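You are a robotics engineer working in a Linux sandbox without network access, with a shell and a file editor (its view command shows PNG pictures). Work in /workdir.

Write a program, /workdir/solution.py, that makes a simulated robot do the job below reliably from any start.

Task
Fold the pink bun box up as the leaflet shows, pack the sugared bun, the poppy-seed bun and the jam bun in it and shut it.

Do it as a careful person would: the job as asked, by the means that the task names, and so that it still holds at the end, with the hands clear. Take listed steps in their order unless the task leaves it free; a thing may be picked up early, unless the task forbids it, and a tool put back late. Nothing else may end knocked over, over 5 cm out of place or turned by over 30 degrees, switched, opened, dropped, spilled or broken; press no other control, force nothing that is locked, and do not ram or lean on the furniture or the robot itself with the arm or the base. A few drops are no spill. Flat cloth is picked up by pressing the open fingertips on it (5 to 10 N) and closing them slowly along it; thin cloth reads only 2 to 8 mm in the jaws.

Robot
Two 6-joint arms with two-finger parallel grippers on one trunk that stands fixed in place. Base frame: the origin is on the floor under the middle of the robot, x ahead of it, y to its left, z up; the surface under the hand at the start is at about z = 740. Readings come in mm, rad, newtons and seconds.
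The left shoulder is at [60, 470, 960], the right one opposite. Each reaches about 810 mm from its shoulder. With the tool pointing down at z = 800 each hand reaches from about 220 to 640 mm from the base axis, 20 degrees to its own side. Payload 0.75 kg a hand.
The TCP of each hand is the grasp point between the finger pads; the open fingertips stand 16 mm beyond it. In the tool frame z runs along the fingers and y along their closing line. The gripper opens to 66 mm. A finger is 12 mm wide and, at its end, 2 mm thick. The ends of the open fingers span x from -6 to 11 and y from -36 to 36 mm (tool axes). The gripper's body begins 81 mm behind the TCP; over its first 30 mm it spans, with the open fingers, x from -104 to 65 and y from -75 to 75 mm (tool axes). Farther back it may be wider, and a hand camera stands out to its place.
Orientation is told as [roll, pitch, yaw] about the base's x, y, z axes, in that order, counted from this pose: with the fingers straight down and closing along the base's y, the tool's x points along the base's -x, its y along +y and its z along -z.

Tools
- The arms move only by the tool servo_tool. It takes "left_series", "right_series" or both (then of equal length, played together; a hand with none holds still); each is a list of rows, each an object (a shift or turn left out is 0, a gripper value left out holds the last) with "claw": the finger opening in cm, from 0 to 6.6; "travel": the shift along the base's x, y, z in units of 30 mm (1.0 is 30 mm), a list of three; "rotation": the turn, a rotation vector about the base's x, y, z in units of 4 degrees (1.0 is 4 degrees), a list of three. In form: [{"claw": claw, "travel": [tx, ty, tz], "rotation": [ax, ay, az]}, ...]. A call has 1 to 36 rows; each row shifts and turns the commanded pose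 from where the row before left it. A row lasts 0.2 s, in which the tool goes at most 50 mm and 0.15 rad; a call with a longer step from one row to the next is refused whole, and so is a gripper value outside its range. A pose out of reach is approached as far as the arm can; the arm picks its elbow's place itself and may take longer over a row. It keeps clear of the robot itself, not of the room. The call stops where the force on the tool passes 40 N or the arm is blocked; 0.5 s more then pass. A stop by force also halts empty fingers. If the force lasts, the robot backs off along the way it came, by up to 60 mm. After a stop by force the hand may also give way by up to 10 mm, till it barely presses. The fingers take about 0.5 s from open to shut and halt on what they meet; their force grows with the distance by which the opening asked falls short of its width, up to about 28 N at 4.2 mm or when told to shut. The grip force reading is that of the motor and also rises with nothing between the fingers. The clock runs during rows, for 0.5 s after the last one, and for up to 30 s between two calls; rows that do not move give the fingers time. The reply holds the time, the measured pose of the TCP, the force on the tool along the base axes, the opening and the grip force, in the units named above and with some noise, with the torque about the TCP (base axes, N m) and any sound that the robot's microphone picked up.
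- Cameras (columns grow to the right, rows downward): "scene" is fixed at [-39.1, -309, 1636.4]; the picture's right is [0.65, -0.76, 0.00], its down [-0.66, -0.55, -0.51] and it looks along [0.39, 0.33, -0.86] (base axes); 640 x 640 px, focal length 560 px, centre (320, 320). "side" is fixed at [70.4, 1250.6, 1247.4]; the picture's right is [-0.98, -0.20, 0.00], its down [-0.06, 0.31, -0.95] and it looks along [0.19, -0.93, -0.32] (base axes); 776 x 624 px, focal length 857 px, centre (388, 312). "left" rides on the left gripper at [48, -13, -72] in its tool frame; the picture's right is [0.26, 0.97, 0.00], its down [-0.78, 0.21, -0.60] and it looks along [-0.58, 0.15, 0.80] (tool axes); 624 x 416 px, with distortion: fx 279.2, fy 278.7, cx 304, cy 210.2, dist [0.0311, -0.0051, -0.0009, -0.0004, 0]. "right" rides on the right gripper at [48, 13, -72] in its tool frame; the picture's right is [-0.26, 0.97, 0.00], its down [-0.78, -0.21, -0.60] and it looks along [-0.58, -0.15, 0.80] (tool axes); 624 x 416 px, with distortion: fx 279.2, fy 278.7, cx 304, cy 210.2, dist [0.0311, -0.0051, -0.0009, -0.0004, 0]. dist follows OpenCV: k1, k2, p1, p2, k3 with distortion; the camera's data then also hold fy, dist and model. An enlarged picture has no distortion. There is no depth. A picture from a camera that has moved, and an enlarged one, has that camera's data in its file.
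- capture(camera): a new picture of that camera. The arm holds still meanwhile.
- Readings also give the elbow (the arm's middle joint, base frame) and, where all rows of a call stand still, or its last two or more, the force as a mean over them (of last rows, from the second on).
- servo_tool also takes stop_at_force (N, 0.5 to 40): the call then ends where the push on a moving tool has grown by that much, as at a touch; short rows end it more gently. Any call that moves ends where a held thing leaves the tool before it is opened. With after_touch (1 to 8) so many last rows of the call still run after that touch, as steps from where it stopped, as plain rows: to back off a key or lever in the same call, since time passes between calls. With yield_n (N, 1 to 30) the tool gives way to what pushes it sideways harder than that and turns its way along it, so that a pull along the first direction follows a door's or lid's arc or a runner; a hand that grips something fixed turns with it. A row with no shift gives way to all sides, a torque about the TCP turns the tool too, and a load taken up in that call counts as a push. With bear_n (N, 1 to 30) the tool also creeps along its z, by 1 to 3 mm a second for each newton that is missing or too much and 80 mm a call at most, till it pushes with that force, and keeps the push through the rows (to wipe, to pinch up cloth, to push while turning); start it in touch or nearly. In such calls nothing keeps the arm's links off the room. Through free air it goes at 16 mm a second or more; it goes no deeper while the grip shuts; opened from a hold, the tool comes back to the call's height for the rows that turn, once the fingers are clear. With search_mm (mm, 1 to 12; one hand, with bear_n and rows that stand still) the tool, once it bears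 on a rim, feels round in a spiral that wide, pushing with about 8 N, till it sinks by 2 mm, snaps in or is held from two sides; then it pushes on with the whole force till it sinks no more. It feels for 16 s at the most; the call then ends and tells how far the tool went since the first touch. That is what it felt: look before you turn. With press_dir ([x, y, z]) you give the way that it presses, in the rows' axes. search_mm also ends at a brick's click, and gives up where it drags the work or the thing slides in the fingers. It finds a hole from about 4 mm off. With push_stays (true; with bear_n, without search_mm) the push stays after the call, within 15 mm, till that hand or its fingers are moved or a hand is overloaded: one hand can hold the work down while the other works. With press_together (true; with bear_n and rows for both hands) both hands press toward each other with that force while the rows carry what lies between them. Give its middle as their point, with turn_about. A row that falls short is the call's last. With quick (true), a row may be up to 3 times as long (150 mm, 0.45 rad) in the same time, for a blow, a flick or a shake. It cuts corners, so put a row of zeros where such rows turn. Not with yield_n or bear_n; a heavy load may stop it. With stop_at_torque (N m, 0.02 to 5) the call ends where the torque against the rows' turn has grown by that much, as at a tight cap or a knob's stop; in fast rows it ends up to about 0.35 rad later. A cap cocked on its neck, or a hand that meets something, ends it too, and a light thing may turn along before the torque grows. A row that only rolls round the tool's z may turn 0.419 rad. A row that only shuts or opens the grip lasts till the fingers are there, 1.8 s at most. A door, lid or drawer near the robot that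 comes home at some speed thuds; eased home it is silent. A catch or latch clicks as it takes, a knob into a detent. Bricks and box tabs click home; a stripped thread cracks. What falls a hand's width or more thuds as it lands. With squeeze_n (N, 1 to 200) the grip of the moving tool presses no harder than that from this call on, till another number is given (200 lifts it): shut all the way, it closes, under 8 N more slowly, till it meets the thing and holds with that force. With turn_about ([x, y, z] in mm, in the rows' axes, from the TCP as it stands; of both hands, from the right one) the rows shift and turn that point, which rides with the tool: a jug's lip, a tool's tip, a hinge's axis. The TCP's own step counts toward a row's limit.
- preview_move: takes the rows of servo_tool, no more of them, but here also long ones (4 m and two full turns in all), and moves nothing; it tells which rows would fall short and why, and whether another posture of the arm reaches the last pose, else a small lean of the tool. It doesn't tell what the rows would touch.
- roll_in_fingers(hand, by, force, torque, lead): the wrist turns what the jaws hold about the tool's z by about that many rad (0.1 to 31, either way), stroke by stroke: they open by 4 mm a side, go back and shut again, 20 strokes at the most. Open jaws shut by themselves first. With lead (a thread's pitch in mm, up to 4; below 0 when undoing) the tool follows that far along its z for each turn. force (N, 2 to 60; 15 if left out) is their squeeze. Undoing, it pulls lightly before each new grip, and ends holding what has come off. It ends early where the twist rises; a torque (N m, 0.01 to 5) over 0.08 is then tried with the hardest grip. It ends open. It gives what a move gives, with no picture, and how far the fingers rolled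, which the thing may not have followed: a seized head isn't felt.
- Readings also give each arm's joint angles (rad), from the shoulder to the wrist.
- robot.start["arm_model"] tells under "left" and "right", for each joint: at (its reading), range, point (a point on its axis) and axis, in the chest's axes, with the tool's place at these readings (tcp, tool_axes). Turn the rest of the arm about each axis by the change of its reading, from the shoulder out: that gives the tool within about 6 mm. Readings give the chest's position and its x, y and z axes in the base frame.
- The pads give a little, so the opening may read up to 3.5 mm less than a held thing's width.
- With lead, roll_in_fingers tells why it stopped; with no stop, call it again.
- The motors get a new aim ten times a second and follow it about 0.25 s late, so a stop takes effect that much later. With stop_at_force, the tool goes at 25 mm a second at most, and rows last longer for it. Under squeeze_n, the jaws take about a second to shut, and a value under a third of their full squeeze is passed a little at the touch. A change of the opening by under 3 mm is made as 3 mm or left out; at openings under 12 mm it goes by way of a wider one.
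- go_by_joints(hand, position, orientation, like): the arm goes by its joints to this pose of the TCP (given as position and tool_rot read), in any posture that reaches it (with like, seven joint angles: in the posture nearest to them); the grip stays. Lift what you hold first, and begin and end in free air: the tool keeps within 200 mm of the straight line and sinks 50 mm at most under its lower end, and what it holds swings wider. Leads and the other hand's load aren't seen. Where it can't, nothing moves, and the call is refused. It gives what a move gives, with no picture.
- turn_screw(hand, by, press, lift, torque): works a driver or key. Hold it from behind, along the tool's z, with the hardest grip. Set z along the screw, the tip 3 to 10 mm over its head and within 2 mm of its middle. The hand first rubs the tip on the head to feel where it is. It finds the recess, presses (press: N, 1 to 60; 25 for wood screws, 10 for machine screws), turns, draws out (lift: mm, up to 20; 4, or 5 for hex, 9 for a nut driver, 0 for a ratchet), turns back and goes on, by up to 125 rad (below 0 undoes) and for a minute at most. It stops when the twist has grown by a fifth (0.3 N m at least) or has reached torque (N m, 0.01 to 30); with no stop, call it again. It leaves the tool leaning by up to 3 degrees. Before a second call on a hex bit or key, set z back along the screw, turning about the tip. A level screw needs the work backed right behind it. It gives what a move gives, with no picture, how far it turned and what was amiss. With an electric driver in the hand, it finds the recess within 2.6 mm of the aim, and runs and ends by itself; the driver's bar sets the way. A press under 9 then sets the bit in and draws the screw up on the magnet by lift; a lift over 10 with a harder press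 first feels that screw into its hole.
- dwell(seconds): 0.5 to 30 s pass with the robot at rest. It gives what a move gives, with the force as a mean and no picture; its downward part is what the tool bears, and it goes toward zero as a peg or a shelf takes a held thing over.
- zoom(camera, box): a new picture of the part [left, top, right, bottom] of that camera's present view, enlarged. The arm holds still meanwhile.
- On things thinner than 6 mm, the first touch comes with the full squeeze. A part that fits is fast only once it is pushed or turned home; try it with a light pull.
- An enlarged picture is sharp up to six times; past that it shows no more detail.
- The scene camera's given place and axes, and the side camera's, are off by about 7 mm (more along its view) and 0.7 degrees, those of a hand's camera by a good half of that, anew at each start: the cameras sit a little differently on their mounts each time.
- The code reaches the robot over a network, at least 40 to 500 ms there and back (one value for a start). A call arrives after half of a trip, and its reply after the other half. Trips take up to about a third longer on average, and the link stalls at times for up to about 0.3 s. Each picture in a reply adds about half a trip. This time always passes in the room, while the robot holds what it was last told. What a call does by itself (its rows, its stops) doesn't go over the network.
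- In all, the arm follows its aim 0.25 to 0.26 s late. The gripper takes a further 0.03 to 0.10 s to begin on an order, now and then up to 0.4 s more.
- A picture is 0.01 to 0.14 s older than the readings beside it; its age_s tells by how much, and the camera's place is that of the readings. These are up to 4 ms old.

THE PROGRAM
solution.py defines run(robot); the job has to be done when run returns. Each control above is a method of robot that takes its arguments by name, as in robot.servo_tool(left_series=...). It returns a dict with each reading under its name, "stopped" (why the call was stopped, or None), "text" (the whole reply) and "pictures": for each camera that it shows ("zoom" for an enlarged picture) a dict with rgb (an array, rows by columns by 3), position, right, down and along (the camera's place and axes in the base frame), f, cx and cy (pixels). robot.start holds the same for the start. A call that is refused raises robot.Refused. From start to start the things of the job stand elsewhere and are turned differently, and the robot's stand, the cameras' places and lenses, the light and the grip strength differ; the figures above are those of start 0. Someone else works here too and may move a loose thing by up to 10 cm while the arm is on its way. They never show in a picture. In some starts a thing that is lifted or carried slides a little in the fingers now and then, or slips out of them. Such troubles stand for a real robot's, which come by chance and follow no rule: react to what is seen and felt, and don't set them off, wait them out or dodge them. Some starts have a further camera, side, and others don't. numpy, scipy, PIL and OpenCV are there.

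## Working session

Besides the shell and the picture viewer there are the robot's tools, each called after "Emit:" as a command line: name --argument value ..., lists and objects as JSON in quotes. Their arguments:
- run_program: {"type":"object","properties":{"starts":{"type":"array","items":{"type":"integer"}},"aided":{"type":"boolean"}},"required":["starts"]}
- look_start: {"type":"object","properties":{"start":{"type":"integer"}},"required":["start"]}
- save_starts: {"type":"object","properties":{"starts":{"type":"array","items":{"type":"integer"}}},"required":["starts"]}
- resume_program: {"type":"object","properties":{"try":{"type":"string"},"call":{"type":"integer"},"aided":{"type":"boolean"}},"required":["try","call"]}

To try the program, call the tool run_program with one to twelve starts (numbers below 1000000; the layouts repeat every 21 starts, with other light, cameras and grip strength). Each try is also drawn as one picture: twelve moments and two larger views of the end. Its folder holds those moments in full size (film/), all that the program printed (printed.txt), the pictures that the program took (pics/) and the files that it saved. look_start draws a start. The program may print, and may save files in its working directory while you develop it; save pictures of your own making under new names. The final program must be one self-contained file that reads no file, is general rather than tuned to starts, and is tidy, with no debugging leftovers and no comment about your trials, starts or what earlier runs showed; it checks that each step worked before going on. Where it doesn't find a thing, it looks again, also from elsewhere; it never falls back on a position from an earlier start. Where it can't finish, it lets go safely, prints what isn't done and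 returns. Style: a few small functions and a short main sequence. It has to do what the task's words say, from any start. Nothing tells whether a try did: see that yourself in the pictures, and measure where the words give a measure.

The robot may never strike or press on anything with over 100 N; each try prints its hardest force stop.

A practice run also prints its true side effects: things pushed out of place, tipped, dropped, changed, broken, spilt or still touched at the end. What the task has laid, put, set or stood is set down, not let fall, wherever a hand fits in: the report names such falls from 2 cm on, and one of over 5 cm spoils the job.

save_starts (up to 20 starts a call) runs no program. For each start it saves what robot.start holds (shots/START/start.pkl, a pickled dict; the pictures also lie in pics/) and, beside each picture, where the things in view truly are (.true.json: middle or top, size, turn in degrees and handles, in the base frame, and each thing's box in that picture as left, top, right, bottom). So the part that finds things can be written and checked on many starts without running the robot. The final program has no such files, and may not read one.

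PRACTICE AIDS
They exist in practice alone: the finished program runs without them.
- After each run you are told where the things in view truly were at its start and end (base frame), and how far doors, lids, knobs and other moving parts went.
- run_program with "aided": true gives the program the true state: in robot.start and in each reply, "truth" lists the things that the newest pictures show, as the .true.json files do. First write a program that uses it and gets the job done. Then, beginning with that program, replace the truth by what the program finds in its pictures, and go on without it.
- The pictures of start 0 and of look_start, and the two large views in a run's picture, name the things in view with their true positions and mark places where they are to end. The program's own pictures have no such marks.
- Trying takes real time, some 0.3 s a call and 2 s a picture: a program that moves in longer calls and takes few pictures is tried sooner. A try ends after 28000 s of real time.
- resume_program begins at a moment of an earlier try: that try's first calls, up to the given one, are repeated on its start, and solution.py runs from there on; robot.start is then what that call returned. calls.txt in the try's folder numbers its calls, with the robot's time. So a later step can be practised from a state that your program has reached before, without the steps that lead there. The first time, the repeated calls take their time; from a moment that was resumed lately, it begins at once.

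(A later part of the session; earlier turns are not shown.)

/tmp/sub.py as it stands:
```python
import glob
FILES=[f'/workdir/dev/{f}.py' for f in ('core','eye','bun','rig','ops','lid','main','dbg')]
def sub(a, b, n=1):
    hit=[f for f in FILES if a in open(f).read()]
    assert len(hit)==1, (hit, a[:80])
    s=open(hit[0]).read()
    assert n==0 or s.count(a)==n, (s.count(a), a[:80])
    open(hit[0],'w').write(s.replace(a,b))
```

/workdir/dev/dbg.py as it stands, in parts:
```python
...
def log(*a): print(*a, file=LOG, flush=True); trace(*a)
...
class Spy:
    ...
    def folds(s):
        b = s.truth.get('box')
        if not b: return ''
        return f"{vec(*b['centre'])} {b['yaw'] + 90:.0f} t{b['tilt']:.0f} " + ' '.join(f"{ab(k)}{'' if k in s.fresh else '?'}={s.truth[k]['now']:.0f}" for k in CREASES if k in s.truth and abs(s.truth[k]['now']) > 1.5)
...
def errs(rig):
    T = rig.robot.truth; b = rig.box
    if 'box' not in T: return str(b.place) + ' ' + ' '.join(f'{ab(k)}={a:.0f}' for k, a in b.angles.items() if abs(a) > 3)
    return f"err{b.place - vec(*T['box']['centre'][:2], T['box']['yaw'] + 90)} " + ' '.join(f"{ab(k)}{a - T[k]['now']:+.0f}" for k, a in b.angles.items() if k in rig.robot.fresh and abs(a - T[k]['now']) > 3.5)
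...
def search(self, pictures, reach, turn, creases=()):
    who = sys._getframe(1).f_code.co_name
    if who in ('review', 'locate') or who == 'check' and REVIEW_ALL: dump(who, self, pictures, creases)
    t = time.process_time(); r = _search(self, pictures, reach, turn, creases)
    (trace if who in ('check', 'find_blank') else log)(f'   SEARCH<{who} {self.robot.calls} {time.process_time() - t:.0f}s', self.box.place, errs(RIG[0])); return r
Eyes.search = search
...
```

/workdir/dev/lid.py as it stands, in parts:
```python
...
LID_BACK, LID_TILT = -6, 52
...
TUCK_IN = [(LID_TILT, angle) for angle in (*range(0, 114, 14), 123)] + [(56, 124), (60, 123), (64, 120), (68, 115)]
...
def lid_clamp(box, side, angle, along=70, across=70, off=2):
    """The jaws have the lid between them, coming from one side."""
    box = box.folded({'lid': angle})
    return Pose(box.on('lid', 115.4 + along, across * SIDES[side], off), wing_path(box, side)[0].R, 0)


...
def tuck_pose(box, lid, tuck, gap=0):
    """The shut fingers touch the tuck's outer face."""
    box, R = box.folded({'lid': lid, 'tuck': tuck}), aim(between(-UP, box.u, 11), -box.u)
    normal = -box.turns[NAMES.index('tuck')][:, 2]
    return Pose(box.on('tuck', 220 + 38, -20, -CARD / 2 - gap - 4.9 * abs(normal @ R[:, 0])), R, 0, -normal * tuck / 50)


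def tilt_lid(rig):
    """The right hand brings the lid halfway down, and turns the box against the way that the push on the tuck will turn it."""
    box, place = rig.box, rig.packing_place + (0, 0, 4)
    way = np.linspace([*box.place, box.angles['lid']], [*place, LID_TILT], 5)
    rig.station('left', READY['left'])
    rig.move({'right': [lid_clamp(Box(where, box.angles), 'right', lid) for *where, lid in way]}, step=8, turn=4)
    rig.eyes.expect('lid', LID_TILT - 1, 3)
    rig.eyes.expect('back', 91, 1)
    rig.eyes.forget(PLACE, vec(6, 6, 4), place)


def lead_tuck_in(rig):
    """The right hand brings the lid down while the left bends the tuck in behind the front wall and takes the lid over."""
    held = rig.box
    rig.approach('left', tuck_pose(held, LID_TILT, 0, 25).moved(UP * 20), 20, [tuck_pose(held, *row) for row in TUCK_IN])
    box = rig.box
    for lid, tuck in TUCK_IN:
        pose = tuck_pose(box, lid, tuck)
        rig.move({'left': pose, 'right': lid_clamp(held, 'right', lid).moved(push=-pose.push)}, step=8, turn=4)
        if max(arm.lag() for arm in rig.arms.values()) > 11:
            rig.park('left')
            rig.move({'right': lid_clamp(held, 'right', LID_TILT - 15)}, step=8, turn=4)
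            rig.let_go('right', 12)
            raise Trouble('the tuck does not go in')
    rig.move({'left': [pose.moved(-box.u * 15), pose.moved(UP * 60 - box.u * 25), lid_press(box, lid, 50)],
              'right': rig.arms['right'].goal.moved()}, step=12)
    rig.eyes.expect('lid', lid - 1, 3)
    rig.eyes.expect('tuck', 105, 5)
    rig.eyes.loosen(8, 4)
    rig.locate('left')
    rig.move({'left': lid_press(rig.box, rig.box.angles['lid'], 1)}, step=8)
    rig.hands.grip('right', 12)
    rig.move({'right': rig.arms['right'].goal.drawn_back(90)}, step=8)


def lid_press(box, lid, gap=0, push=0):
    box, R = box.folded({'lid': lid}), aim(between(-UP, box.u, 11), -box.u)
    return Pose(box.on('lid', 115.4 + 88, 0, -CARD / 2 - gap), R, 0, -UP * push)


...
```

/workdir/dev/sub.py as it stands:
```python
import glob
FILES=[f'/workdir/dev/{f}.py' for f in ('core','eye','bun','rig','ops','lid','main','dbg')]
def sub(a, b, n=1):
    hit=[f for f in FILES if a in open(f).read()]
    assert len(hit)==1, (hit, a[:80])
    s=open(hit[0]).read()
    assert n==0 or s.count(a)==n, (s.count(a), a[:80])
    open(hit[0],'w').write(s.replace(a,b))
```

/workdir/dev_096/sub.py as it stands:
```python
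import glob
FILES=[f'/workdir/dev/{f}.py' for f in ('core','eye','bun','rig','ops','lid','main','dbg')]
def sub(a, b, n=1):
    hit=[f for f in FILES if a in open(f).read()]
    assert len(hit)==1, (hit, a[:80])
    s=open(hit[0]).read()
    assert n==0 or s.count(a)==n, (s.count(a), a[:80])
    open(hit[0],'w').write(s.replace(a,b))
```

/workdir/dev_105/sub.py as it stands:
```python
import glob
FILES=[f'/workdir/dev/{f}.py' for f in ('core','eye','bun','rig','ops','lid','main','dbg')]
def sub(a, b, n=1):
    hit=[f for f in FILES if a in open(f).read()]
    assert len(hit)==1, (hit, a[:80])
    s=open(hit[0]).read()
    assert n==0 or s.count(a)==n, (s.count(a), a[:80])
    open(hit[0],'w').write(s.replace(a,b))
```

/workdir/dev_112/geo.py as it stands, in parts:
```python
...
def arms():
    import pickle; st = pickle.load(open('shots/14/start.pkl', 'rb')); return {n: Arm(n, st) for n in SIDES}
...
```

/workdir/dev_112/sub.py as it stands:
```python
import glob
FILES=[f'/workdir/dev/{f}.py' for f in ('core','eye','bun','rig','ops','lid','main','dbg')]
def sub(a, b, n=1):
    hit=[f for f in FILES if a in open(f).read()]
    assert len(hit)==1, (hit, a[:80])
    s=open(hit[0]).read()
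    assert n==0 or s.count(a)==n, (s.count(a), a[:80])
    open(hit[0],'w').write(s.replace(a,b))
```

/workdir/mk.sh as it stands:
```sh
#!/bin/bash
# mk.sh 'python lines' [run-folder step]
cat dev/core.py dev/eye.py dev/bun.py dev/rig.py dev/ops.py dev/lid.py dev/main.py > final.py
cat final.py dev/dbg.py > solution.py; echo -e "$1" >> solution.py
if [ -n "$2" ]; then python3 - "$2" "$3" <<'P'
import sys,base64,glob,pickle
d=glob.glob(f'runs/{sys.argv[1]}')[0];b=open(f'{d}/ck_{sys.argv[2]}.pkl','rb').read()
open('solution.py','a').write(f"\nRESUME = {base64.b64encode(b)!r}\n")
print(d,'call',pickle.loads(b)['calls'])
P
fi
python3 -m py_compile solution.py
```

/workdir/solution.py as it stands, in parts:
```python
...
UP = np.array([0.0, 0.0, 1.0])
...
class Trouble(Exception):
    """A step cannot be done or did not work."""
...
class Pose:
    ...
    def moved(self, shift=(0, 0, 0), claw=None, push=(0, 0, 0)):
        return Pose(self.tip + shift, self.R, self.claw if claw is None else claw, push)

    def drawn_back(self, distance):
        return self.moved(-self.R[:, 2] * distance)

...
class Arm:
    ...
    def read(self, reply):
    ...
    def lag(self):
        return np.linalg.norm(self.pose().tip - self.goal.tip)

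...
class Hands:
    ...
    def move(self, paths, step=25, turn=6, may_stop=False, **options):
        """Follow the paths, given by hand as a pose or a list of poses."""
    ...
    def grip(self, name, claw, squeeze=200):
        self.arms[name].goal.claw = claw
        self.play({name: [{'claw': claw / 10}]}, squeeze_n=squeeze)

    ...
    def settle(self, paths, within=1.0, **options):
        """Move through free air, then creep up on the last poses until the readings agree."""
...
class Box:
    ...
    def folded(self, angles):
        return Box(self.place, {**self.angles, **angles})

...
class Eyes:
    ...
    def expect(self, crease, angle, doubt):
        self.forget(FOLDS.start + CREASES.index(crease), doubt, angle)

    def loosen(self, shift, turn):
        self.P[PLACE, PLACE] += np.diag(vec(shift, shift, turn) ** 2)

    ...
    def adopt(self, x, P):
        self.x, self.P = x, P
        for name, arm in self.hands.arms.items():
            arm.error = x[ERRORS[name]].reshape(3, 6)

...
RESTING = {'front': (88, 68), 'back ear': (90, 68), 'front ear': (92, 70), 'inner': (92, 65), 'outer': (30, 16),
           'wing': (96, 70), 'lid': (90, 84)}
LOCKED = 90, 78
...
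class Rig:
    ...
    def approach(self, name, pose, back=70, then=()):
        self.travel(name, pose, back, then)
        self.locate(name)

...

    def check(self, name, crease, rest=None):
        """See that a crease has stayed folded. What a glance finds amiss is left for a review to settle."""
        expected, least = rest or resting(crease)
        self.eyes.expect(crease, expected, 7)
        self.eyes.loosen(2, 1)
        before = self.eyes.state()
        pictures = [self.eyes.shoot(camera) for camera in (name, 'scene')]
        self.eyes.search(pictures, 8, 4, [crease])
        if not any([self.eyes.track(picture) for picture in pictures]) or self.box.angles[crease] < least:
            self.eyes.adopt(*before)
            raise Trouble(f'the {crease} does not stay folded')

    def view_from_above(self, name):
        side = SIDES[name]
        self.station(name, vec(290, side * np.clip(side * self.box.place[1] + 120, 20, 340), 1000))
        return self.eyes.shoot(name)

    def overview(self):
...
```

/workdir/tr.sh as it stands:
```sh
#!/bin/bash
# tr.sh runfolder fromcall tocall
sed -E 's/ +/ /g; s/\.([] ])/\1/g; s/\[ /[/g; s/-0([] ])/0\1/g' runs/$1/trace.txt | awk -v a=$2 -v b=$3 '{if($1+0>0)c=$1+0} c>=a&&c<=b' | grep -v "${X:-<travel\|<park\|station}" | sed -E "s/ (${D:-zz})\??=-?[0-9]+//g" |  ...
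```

```bash
cd /workdir; cat > /tmp/e.py <<'E'
exec(open('/workdir/dev/sub.py').read())
s=open('/workdir/dev/lid.py').read()
a=s.index('def lead_tuck_in'); b=s.index('def lid_press')
s=s[:a]+'''def lead_tuck_in(rig):
    """The right hand brings the lid down while the left bends the tuck in behind the front wall. Tells whether it is in."""
    tilt_lid(rig)
    held = rig.box
    rig.approach('left', tuck_pose(held, LID_TILT, 0, 25).moved(UP * 20), 20, [tuck_pose(held, *row) for row in TUCK_IN])
    box = rig.box
    for lid, tuck in TUCK_IN:
        pose = tuck_pose(box, lid, tuck)
        rig.move({'left': pose, 'right': lid_clamp(held, 'right', lid).moved(push=-pose.push)}, step=8, turn=4)
        blocked = max(arm.lag() for arm in rig.arms.values()) > 11
        if blocked:
            break
    rig.move({'left': [pose.moved(-box.u * 15), pose.moved(UP * 60 - box.u * 25), lid_press(box, lid, 50)],
              'right': rig.arms['right'].goal.moved()}, step=12)
    rig.eyes.expect('lid', lid - 1, 3)
    rig.eyes.loosen(8, 4)
    return not blocked and rig.seen_folded('left', 'tuck')


def take_lid_over(rig):
    """The left hand keeps the lid from springing up while the right lets go."""
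    rig.move({'left': lid_press(rig.box, rig.box.angles['lid'], 1)}, step=8)
    rig.hands.grip('right', 12)
    rig.move({'right': rig.arms['right'].goal.drawn_back(90)}, step=8)


'''+s[b:]
open('/workdir/dev/lid.py','w').write(s)
sub('''        tilt_lid(rig)
        lead_tuck_in(rig)
''','''        if not any(lead_tuck_in(rig) for _ in range(3)):
            raise Trouble('the tuck does not go in')
        take_lid_over(rig)
''')
sub("""'wing': (96, 70), 'lid': (90, 84)}""","""'wing': (96, 70), 'tuck': (104, 80), 'lid': (90, 84)}""")
sub('''    def check(self, name, crease, rest=None):
        """See that a crease has stayed folded. What a glance finds amiss is left for a review to settle."""
''','''    def seen_folded(self, name, crease, rest=None):
        """See whether a crease has stayed folded. What a glance finds amiss is left for a later look to settle."""
''')
sub('''            self.eyes.adopt(*before)
            raise Trouble(f'the {crease} does not stay folded')
''','''            self.eyes.adopt(*before)
            return False
        return True

    def check(self, name, crease, rest=None):
        if not self.seen_folded(name, crease, rest):
            raise Trouble(f'the {crease} does not stay folded')
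''')
E
python3 /tmp/e.py; grep -n "check(" dev/ops.py dev/lid.py dev/main.py; sed -i "s/who == 'check' and/who == 'seen_folded' and/; s/who in ('check', 'find_blank')/who in ('seen_folded', 'find_blank')/" dev/dbg.py
cat >> dev/dbg.py <<'E'
_lead0 = lead_tuck_in
def lead_tuck_in(rig):
    r = _lead0(rig); log('  TUCK' if r else '  TROUBLE tuck', rig.robot.calls, r, rig.box.angles['tuck'].round(), rig.robot.folds()[:70], errs(rig)); return r
E
./mk.sh 'MAX_TROUBLES = 6' 115_start257 13; cat >> solution.py <<'E'
_lead = lead_tuck_in; GOOD = list(TUCK_IN); CAPS = [999, 105.5, 100]
def lead_tuck_in(rig):
    cap = CAPS.pop() if CAPS else 999
    TUCK_IN[:] = [(l, min(t, cap)) for l, t in GOOD]
    return _lead(rig)
E
```

```text
dev/ops.py:128:    rig.check(side, f'{side} front ear')
dev/ops.py:186:    rig.check(side, f'{side} inner')
dev/ops.py:216:    rig.check(side, f'{side} outer')
dev/ops.py:314:    rig.check(OTHER[side], f'{side} outer', LOCKED)
dev/lid.py:197:    rig.check('left', 'left wing')
dev/lid.py:262:    rig.check('left', 'lid')
dev/main.py:22:        rig.check('left', 'front')
dev/main.py:38:        rig.check(side, f'{side} back ear')
runs/115_start257 call 795
```

Emit:
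resume_program --try "115_start257" --call 795 --aided true

```text
start 257: the program ran to its end; ended at 1918 s after 149 calls; force stops 0; side effects: none; picture: runs/120_start257/film.png
truly, at the start (base frame, mm): pink bun box middle [301.0, 163.0, 741.0], turned -117.0 degrees; sugared bun middle [413.0, -176.0, 762.0], turned 8.0 degrees; pink bun box inside top [305.0, 161.0, 742.0], turned -117.0 degrees; poppy-seed bun middle [426.0, -260.0, 762.0], turned 78.0 degrees; jam bun middle [438.0, -344.0, 762.0], turned 148.0 degrees; pink bun box back wall middle [377.0, 125.0, 741.0], turned to -0.0 degrees (shut 90.0, open 0.0); pink bun box right back ear middle [318.0, 12.0, 741.0], turned to 0.0 degrees (shut 90.0, open 0.0); pink bun box lid middle [451.0, 87.0, 741.0], turned to -0.0 degrees (shut 90.0, open 0.0); bun platter middle [426.0, -260.0, 745.0], turned -172.0 degrees; pink bun box right outer wall middle [239.0, 41.0, 741.0], turned to -0.0 degrees (shut 90.0, open 0.0); pink bun box right lid wing middle [397.0, -21.0, 741.0], turned to 0.0 degrees (shut 90.0, open 0.0); pink bun box right wall top middle [224.0, 11.0, 741.0], turned to 0.0 degrees (shut 90.0, open 0.0); pink bun box front wall middle [226.0, 201.0, 741.0], turned to 0.0 degrees (shut 90.0, open 0.0); pink bun box left back ear middle [433.0, 239.0, 741.0], turned to 0.0 degrees (shut 90.0, open 0.0); pink bun box right inner wall middle [209.0, -18.0, 741.0], turned to 0.0 degrees (shut 90.0, open 0.0); pink bun box right front ear middle [170.0, 87.0, 741.0], turned to -0.0 degrees (shut 90.0, open 0.0)
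truly, at the end (base frame, mm): pink bun box middle [356.0, 56.0, 741.0], turned -96.0 degrees; poppy-seed bun middle [359.0, -4.0, 754.0], turned 82.0 degrees; jam bun middle [349.0, 58.0, 754.0], turned 138.0 degrees; checked towel middle [319.0, 572.0, 760.0], its own corners [[289.0, 641.0, 741.0], [413.0, 591.0, 741.0], [435.0, 497.0, 741.0], [216.0, 552.0, 742.0]], 22% lying open
truly, parts that move: pink bun box back wall turns from 90 (shut) to 0 (open) degrees: -0 at the start, -0 to 91.2 on the way, 91 at the end; pink bun box right back ear turns from 90 (shut) to 0 (open) degrees: 0 at the start, 0 to 89.5 on the way, 89.5 at the end; pink bun box lid turns from 90 (shut) to 0 (open) degrees: -0 at the start, -6.1 to 91.2 on the way, 91.2 at the end; pink bun box right outer wall turns from 90 (shut) to 0 (open) degrees: -0 at the start, -0 to 89.6 on the way, 89.6 at the end; pink bun box right lid wing turns from 90 (shut) to 0 (open) degrees: 0 at the start, 0 to 172 on the way, 102.7 at the end; pink bun box right wall top turns from 90 (shut) to 0 (open) degrees: 0 at the start, 0 to 92.3 on the way, 91.1 at the end; pink bun box front wall turns from 90 (shut) to 0 (open) degrees: 0 at the start, 0 to 91 on the way, 89.4 at the end; pink bun box left back ear turns from 90 (shut) to 0 (open) degrees: 0 at the start, 0 to 0 on the way, 0 at the end
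```

```bash
cd /workdir; cat runs/120_start257/log.txt | cut -c1-200;  X='<travel\|station\|settle' D='lbe|lfe|lo|lt|li|rbe|rfe|ro|rt|ri' W=200 ./tr.sh 120_start257 853 945 | grep -v "lid=5[0-4] tuck=[1-8]\?[0-9] "
```

```text
   829 look<look<roll_wing<fold_wings left False 19 / 58 s2 err[ 1. -0.  0.] lt+4
  TROUBLE tuck 864 False 104.0 [351.  58. 741.] -1 t0 front=90 back=91 lid=67 tuck=54 lw=96 lbe?=90 l err[-4. -0.  2.] tuck+50 lw-4 lt+4
   875 look<locate<approach<lead_tuck_in left False 12 / 79 s61 err[-10.   0.   6.] tuck+50 lw-4 lt+4
  TROUBLE tuck 893 False 104.0 [356.  55. 741.] -4 t0 front=91 back=91 lid=68 tuck=60 lw=96 lbe?=90 l err[-5.  2.  3.] tuck+44 lw-5 lt+4
   904 look<locate<approach<lead_tuck_in left False 13 / 84 s37 err[-13.   0.   9.] tuck+45 lw-5 lt+4
  TUCK 922 True 101.0 [357.  56. 741.] -6 t0 front=89 back=91 lid=67 tuck=105 lw=96 lbe?=90  err[ 1. -0.  1.] lw-5 lt+4
OK 14 c=944 t=1918 [356.  56. 741.] -6 t0 front?=89 back?=91 lid?=91 tuck?=88 lw?=95 lbe?=90 lfe?=90 lo?=90 lt?=86 li?=94 rw?=103 rbe?=90 rfe?=90 ro?=90 rt?=91 ri?=88 | err[ 1. -0.  1.] 
 855 lead_tuck_in<lead_tuck_in<lead_tuck_in l tip[-53 -21 98] off[0 -1 3] F[-1 1 3] w0.0 r tip[-6 -71 103] off[2 -1 -1] F[0 -2 1] w4.6 | [348 59 741] 0 t0 front=90 back=91 lid=53 tuck=90 lw=96 rw=172
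 856 lead_tuck_in<lead_tuck_in<lead_tuck_in l tip[-52 -21 97] off[0 -1 2] F[-1 0 2] w0.0 r tip[-6 -71 104] off[2 -1 0] F[2 -1 0] w4.3 | [349 59 741] 0 t0 front=90 back=91 lid=52 tuck=93 lw=96 rw=172
 857 lead_tuck_in<lead_tuck_in<lead_tuck_in l tip[-53 -20 95] off[-1 0 0] F[-2 3 1] w0.0 r tip[-6 -70 104] off[2 -1 1] F[0 -2 1] w4.3 | [349 59 741] 0 t0 front=90 back=91 lid=52 tuck=95 lw=96 rw=172
 858 lead_tuck_in<lead_tuck_in<lead_tuck_in l tip[-53 -20 89] off[1 0 2] F[-1 -2 0] w0.0 r tip[-7 -71 101] off[4 -1 1] F[5 2 1] w4.3 | [352 59 741] -1 t0 front=90 back=91 lid=55 tuck=94 lw=96 rw=172
 859 lead_tuck_in<lead_tuck_in<lead_tuck_in l tip[-55 -18 83] off[1 2 3] F[-2 3 1] w0.0 r tip[-9 -71 98] off[4 -1 3] F[2 1 -1] w4.3 | [353 58 742] -1 t1 front=90 back=91 lid=58 tuck=93 lw=96 rw=172
 860 lead_tuck_in<lead_tuck_in<lead_tuck_in l tip[-55 -20 75] off[1 0 2] F[-2 -1 0] w0.0 r tip[-11 -72 94] off[5 -2 4] F[2 0 1] w4.3 | [354 57 743] -1 t2 front=90 back=91 lid=62 tuck=93 lw=96 rw=172
 861 lead_tuck_in<lead_tuck_in<lead_tuck_in l tip[-56 -18 68] off[1 2 3] F[-2 0 1] w0.0 r tip[-13 -72 87] off[3 -2 1] F[2 -1 -1] w4.6 | [352 57 741] -1 t0 front=90 back=91 lid=67 tuck=92 lw=96 rw=172
 862 lead_tuck_in<lead_tuck_in<lead_tuck_in l tip[-9 0 143] off[2 0 1] F[2 -3 -1] w0.0 r tip[-14 -71 87] off[3 -1 1] F[2 2 -1] w4.3 | [351 58 741] -1 t0 front=90 back=91 lid=67 tuck=54 lw=96 rw=172
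 SEARCH<seen_folded 864 1s [352 57 0] err[1 -1 1] lw-4 lt+4
 864 look<seen_folded<lead_tuck_in<lead_tuck_in left True 71 / 74 s0 err[2 -1 1] lw-4 lt+4
 864 look<seen_folded<lead_tuck_in<lead_tuck_in scene True 174 / 176 s0 err[2 -1 0] lw-5 lt+4
 TROUBLE tuck 864 False 104.0 [351 58 741] -1 t0 front=90 back=91 lid=67 tuck=54 lw=96 l err[-4 0 2] tuck+50 lw-4 lt+4
 875 look<locate<approach<lead_tuck_in left False 12 / 79 s61 err[-10 0 6] tuck+50 lw-4 lt+4
 876 look<locate<approach<lead_tuck_in scene True 129 / 176 s46 err[0 -1 1] tuck+50 lw-5 lt+4
 884 lead_tuck_in<lead_tuck_in<lead_tuck_in l tip[-53 -21 95] off[1 -1 1] F[-2 -1 0] w0.0 r tip[-6 -70 104] off[2 -1 1] F[1 -1 0] w4.3 | [352 59 741] -2 t0 front=90 back=91 lid=52 tuck=96 lw=96 rw=172
 885 lead_tuck_in<lead_tuck_in<lead_tuck_in l tip[-51 -22 92] off[-1 -2 0] F[-1 -2 1] w0.0 r tip[-7 -71 103] off[2 -1 0] F[3 0 0] w4.3 | [352 58 741] -2 t0 front=90 back=91 lid=52 tuck=100 lw=96 rw=17
 886 lead_tuck_in<lead_tuck_in<lead_tuck_in l tip[-51 -21 92] off[0 -1 0] F[-2 -1 0] w0.0 r tip[-7 -71 104] off[1 -1 0] F[2 0 0] w4.3 | [352 58 741] -3 t0 front=90 back=91 lid=52 tuck=102 lw=96 rw=172
 887 lead_tuck_in<lead_tuck_in<lead_tuck_in l tip[-50 -19 85] off[2 1 0] F[-1 -2 -1] w0.0 r tip[-7 -72 102] off[4 -2 3] F[2 1 -1] w4.3 | [356 57 742] -3 t1 front=90 back=91 lid=55 tuck=102 lw=96 rw=17
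 888 lead_tuck_in<lead_tuck_in<lead_tuck_in l tip[-51 -19 78] off[2 1 0] F[-2 0 0] w0.0 r tip[-9 -73 97] off[4 -3 2] F[0 -2 1] w4.3 | [356 56 742] -3 t1 front=90 back=91 lid=59 tuck=102 lw=96 rw=172
 889 lead_tuck_in<lead_tuck_in<lead_tuck_in l tip[-52 -19 70] off[2 1 0] F[-3 3 -1] w0.0 r tip[-11 -72 91] off[4 -2 1] F[2 0 0] w4.3 | [357 56 741] -4 t0 front=91 back=91 lid=63 tuck=100 lw=96 rw=172
 890 lead_tuck_in<lead_tuck_in<lead_tuck_in l tip[-52 -19 64] off[2 1 1] F[-1 -1 0] w0.0 r tip[-12 -73 87] off[5 -3 1] F[2 -1 0] w4.3 | [357 55 741] -4 t0 front=91 back=91 lid=67 tuck=98 lw=96 rw=172
 891 lead_tuck_in<lead_tuck_in<lead_tuck_in l tip[-9 0 141] off[3 0 0] F[2 -5 0] w0.0 r tip[-13 -73 86] off[4 -3 0] F[1 -1 0] w4.3 | [356 55 741] -4 t0 front=91 back=91 lid=68 tuck=60 lw=96 rw=172
 SEARCH<seen_folded 893 1s [357 54 -3] err[1 -1 1] lw-5 lt+4
 893 look<seen_folded<lead_tuck_in<lead_tuck_in left True 69 / 72 s0 err[2 0 1] lw-5 lt+4
 893 look<seen_folded<lead_tuck_in<lead_tuck_in scene True 173 / 176 s0 err[2 0 1] lw-5 lt+4
 TROUBLE tuck 893 False 104.0 [356 55 741] -4 t0 front=91 back=91 lid=68 tuck=60 lw=96 l err[-5 2 3] tuck+44 lw-5 lt+4
 904 look<locate<approach<lead_tuck_in left False 13 / 84 s37 err[-13 0 9] tuck+45 lw-5 lt+4
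 905 look<locate<approach<lead_tuck_in scene True 128 / 176 s45 err[0 -1 1] tuck+45 lw-6 lt+4
 913 lead_tuck_in<lead_tuck_in<lead_tuck_in l tip[-53 -21 95] off[1 -1 1] F[-2 -1 0] w0.0 r tip[-7 -70 103] off[0 0 0] F[1 0 0] w4.3 | [354 59 741] -5 t0 front=91 back=91 lid=52 tuck=96 lw=96 rw=172
 914 lead_tuck_in<lead_tuck_in<lead_tuck_in l tip[-47 -20 90] off[-1 0 1] F[-4 3 0] w0.0 r tip[-7 -70 104] off[0 0 1] F[3 1 0] w4.3 | [355 59 741] -5 t0 front=91 back=91 lid=52 tuck=108 lw=96 rw=172
 915 lead_tuck_in<lead_tuck_in<lead_tuck_in l tip[-40 -19 89] off[0 1 1] F[-3 1 0] w0.0 r tip[-8 -70 104] off[0 0 1] F[3 0 0] w4.3 | [354 59 741] -5 t0 front=91 back=91 lid=52 tuck=120 lw=96 rw=172
 916 lead_tuck_in<lead_tuck_in<lead_tuck_in l tip[-40 -19 82] off[1 1 1] F[-3 1 -1] w0.0 r tip[-8 -70 100] off[2 0 1] F[4 1 -1] w4.3 | [356 59 741] -5 t0 front=91 back=91 lid=56 tuck=120 lw=96 rw=172
 917 lead_tuck_in<lead_tuck_in<lead_tuck_in l tip[-41 -20 76] off[2 0 2] F[-2 1 0] w0.0 r tip[-11 -72 96] off[2 -1 1] F[2 1 0] w4.3 | [356 57 741] -5 t0 front=91 back=91 lid=59 tuck=120 lw=96 rw=172
 918 lead_tuck_in<lead_tuck_in<lead_tuck_in l tip[-43 -19 70] off[2 1 2] F[-3 4 0] w0.0 r tip[-12 -72 92] off[3 -1 1] F[1 -1 0] w4.3 | [358 57 741] -6 t0 front=91 back=91 lid=63 tuck=116 lw=96 rw=172
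 919 lead_tuck_in<lead_tuck_in<lead_tuck_in l tip[-46 -19 65] off[3 1 4] F[-2 1 0] w0.0 r tip[-14 -72 89] off[2 0 3] F[3 0 0] w4.3 | [358 57 742] -6 t1 front=91 back=91 lid=66 tuck=112 lw=96 rw=172
 920 lead_tuck_in<lead_tuck_in<lead_tuck_in l tip[-13 -1 142] off[0 -1 1] F[-1 0 0] w0.0 r tip[-14 -72 87] off[2 -1 1] F[1 1 1] w4.3 | [357 56 741] -6 t0 front=89 back=91 lid=67 tuck=105 lw=96 rw=172
 SEARCH<seen_folded 922 1s [358 55 -5] err[1 -1 1] tuck-5 lw-6 lt+4
 922 look<seen_folded<lead_tuck_in<lead_tuck_in left True 77 / 79 s0 err[1 0 1] tuck-5 lw-6 lt+4
 922 look<seen_folded<lead_tuck_in<lead_tuck_in scene True 147 / 155 s0 err[1 0 1] lw-5 lt+4
 TUCK 922 True 101.0 [357 56 741] -6 t0 front=89 back=91 lid=67 tuck=105 lw=96 err[1 0 1] lw-5 lt+4
 923 take_lid_over<shut_lid l tip[-27 0 99] off[3 0 3] F[0 2 1] w0.0 | [357 55 741] -6 t0 front=89 back=91 lid=68 tuck=104 lw=96 rw=172
 924 grip<take_lid_over<shut_lid r tip[-18 -72 87] off[2 -1 1] F[1 1 -2] w12.5 | [357 55 741] -6 t0 front=89 back=91 lid=68 tuck=104 lw=96 rw=165
 925 take_lid_over<shut_lid r tip[-19 -160 94] off[1 0 2] F[0 0 -1] w12.2 | [357 55 741] -6 t0 front=89 back=91 lid=68 tuck=104 lw=96 rw=103
 926 press_lid<shut_lid l tip[-30 -1 90] off[3 -1 1] F[3 -4 0] w0.0 | [357 55 741] -6 t0 front=89 back=91 lid=74 tuck=102 lw=96 rw=103
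 927 press_lid<shut_lid l tip[-34 0 80] off[1 0 0] F[0 1 0] w0.0 | [356 56 741] -6 t0 front=89 back=91 lid=80 tuck=98 lw=96 rw=103
 928 press_lid<shut_lid l tip[-36 0 70] off[0 0 -1] F[1 -1 1] w0.0 | [356 56 741] -6 t0 front=89 back=91 lid=86 tuck=93 lw=96 rw=103
 929 press_lid<shut_lid l tip[-36 1 61] off[0 1 -1] F[1 -1 2] w0.0 | [356 56 741] -6 t0 front=89 back=91 lid=91 tuck=88 lw=96 rw=103
 930 press_lid<shut_lid l tip[-36 0 62] off[0 0 0] F[-2 3 2] w0.0 | [356 56 741] -6 t0 front=89 back=91 lid=91 tuck=88 lw=96 rw=103
 931 press_lid<shut_lid l tip[-36 1 61] off[0 1 0] F[1 0 7] w0.0 | [356 56 741] -6 t0 front=89 back=91 lid=91 tuck=88 lw=95 rw=103
 933 press_lid<shut_lid l tip[-39 -2 152] off[0 -2 0] F[1 -3 0] w65.7 | [356 56 741] -6 t0 front=89 back=91 lid=91 tuck=88 lw=95 rw=103
 SEARCH<seen_folded 936 1s [357 56 -5] err[1 0 1] tuck+4 lt+5 li-4 rw-11
 936 look<seen_folded<check<press_lid left True 88 / 88 s0 err[1 0 1] tuck+4 lt+5 li-4 rw-11
 936 look<seen_folded<check<press_lid scene True 171 / 172 s0 err[1 0 1] tuck+4 lt+4 li-4 rw-11
OK 14 c=944 t=1918 [356 56 741] -6 t0 front?=89 back?=91 lid?=91 tuck?=88 lw?=95 rw?=103 | err[1 0 1] 
```

```bash
cd /workdir; cat > /tmp/e.py <<'E'
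exec(open('/workdir/dev/sub.py').read())
sub('''    return not blocked and rig.seen_folded('left', 'tuck')
''','''    if blocked or not rig.seen_folded('left', 'tuck'):
        rig.eyes.expect('tuck', 57, 6)
        return False
    return True
''')
E
python3 /tmp/e.py; ./mk.sh 'MAX_TROUBLES = 6'
```

```text
(no output)
```

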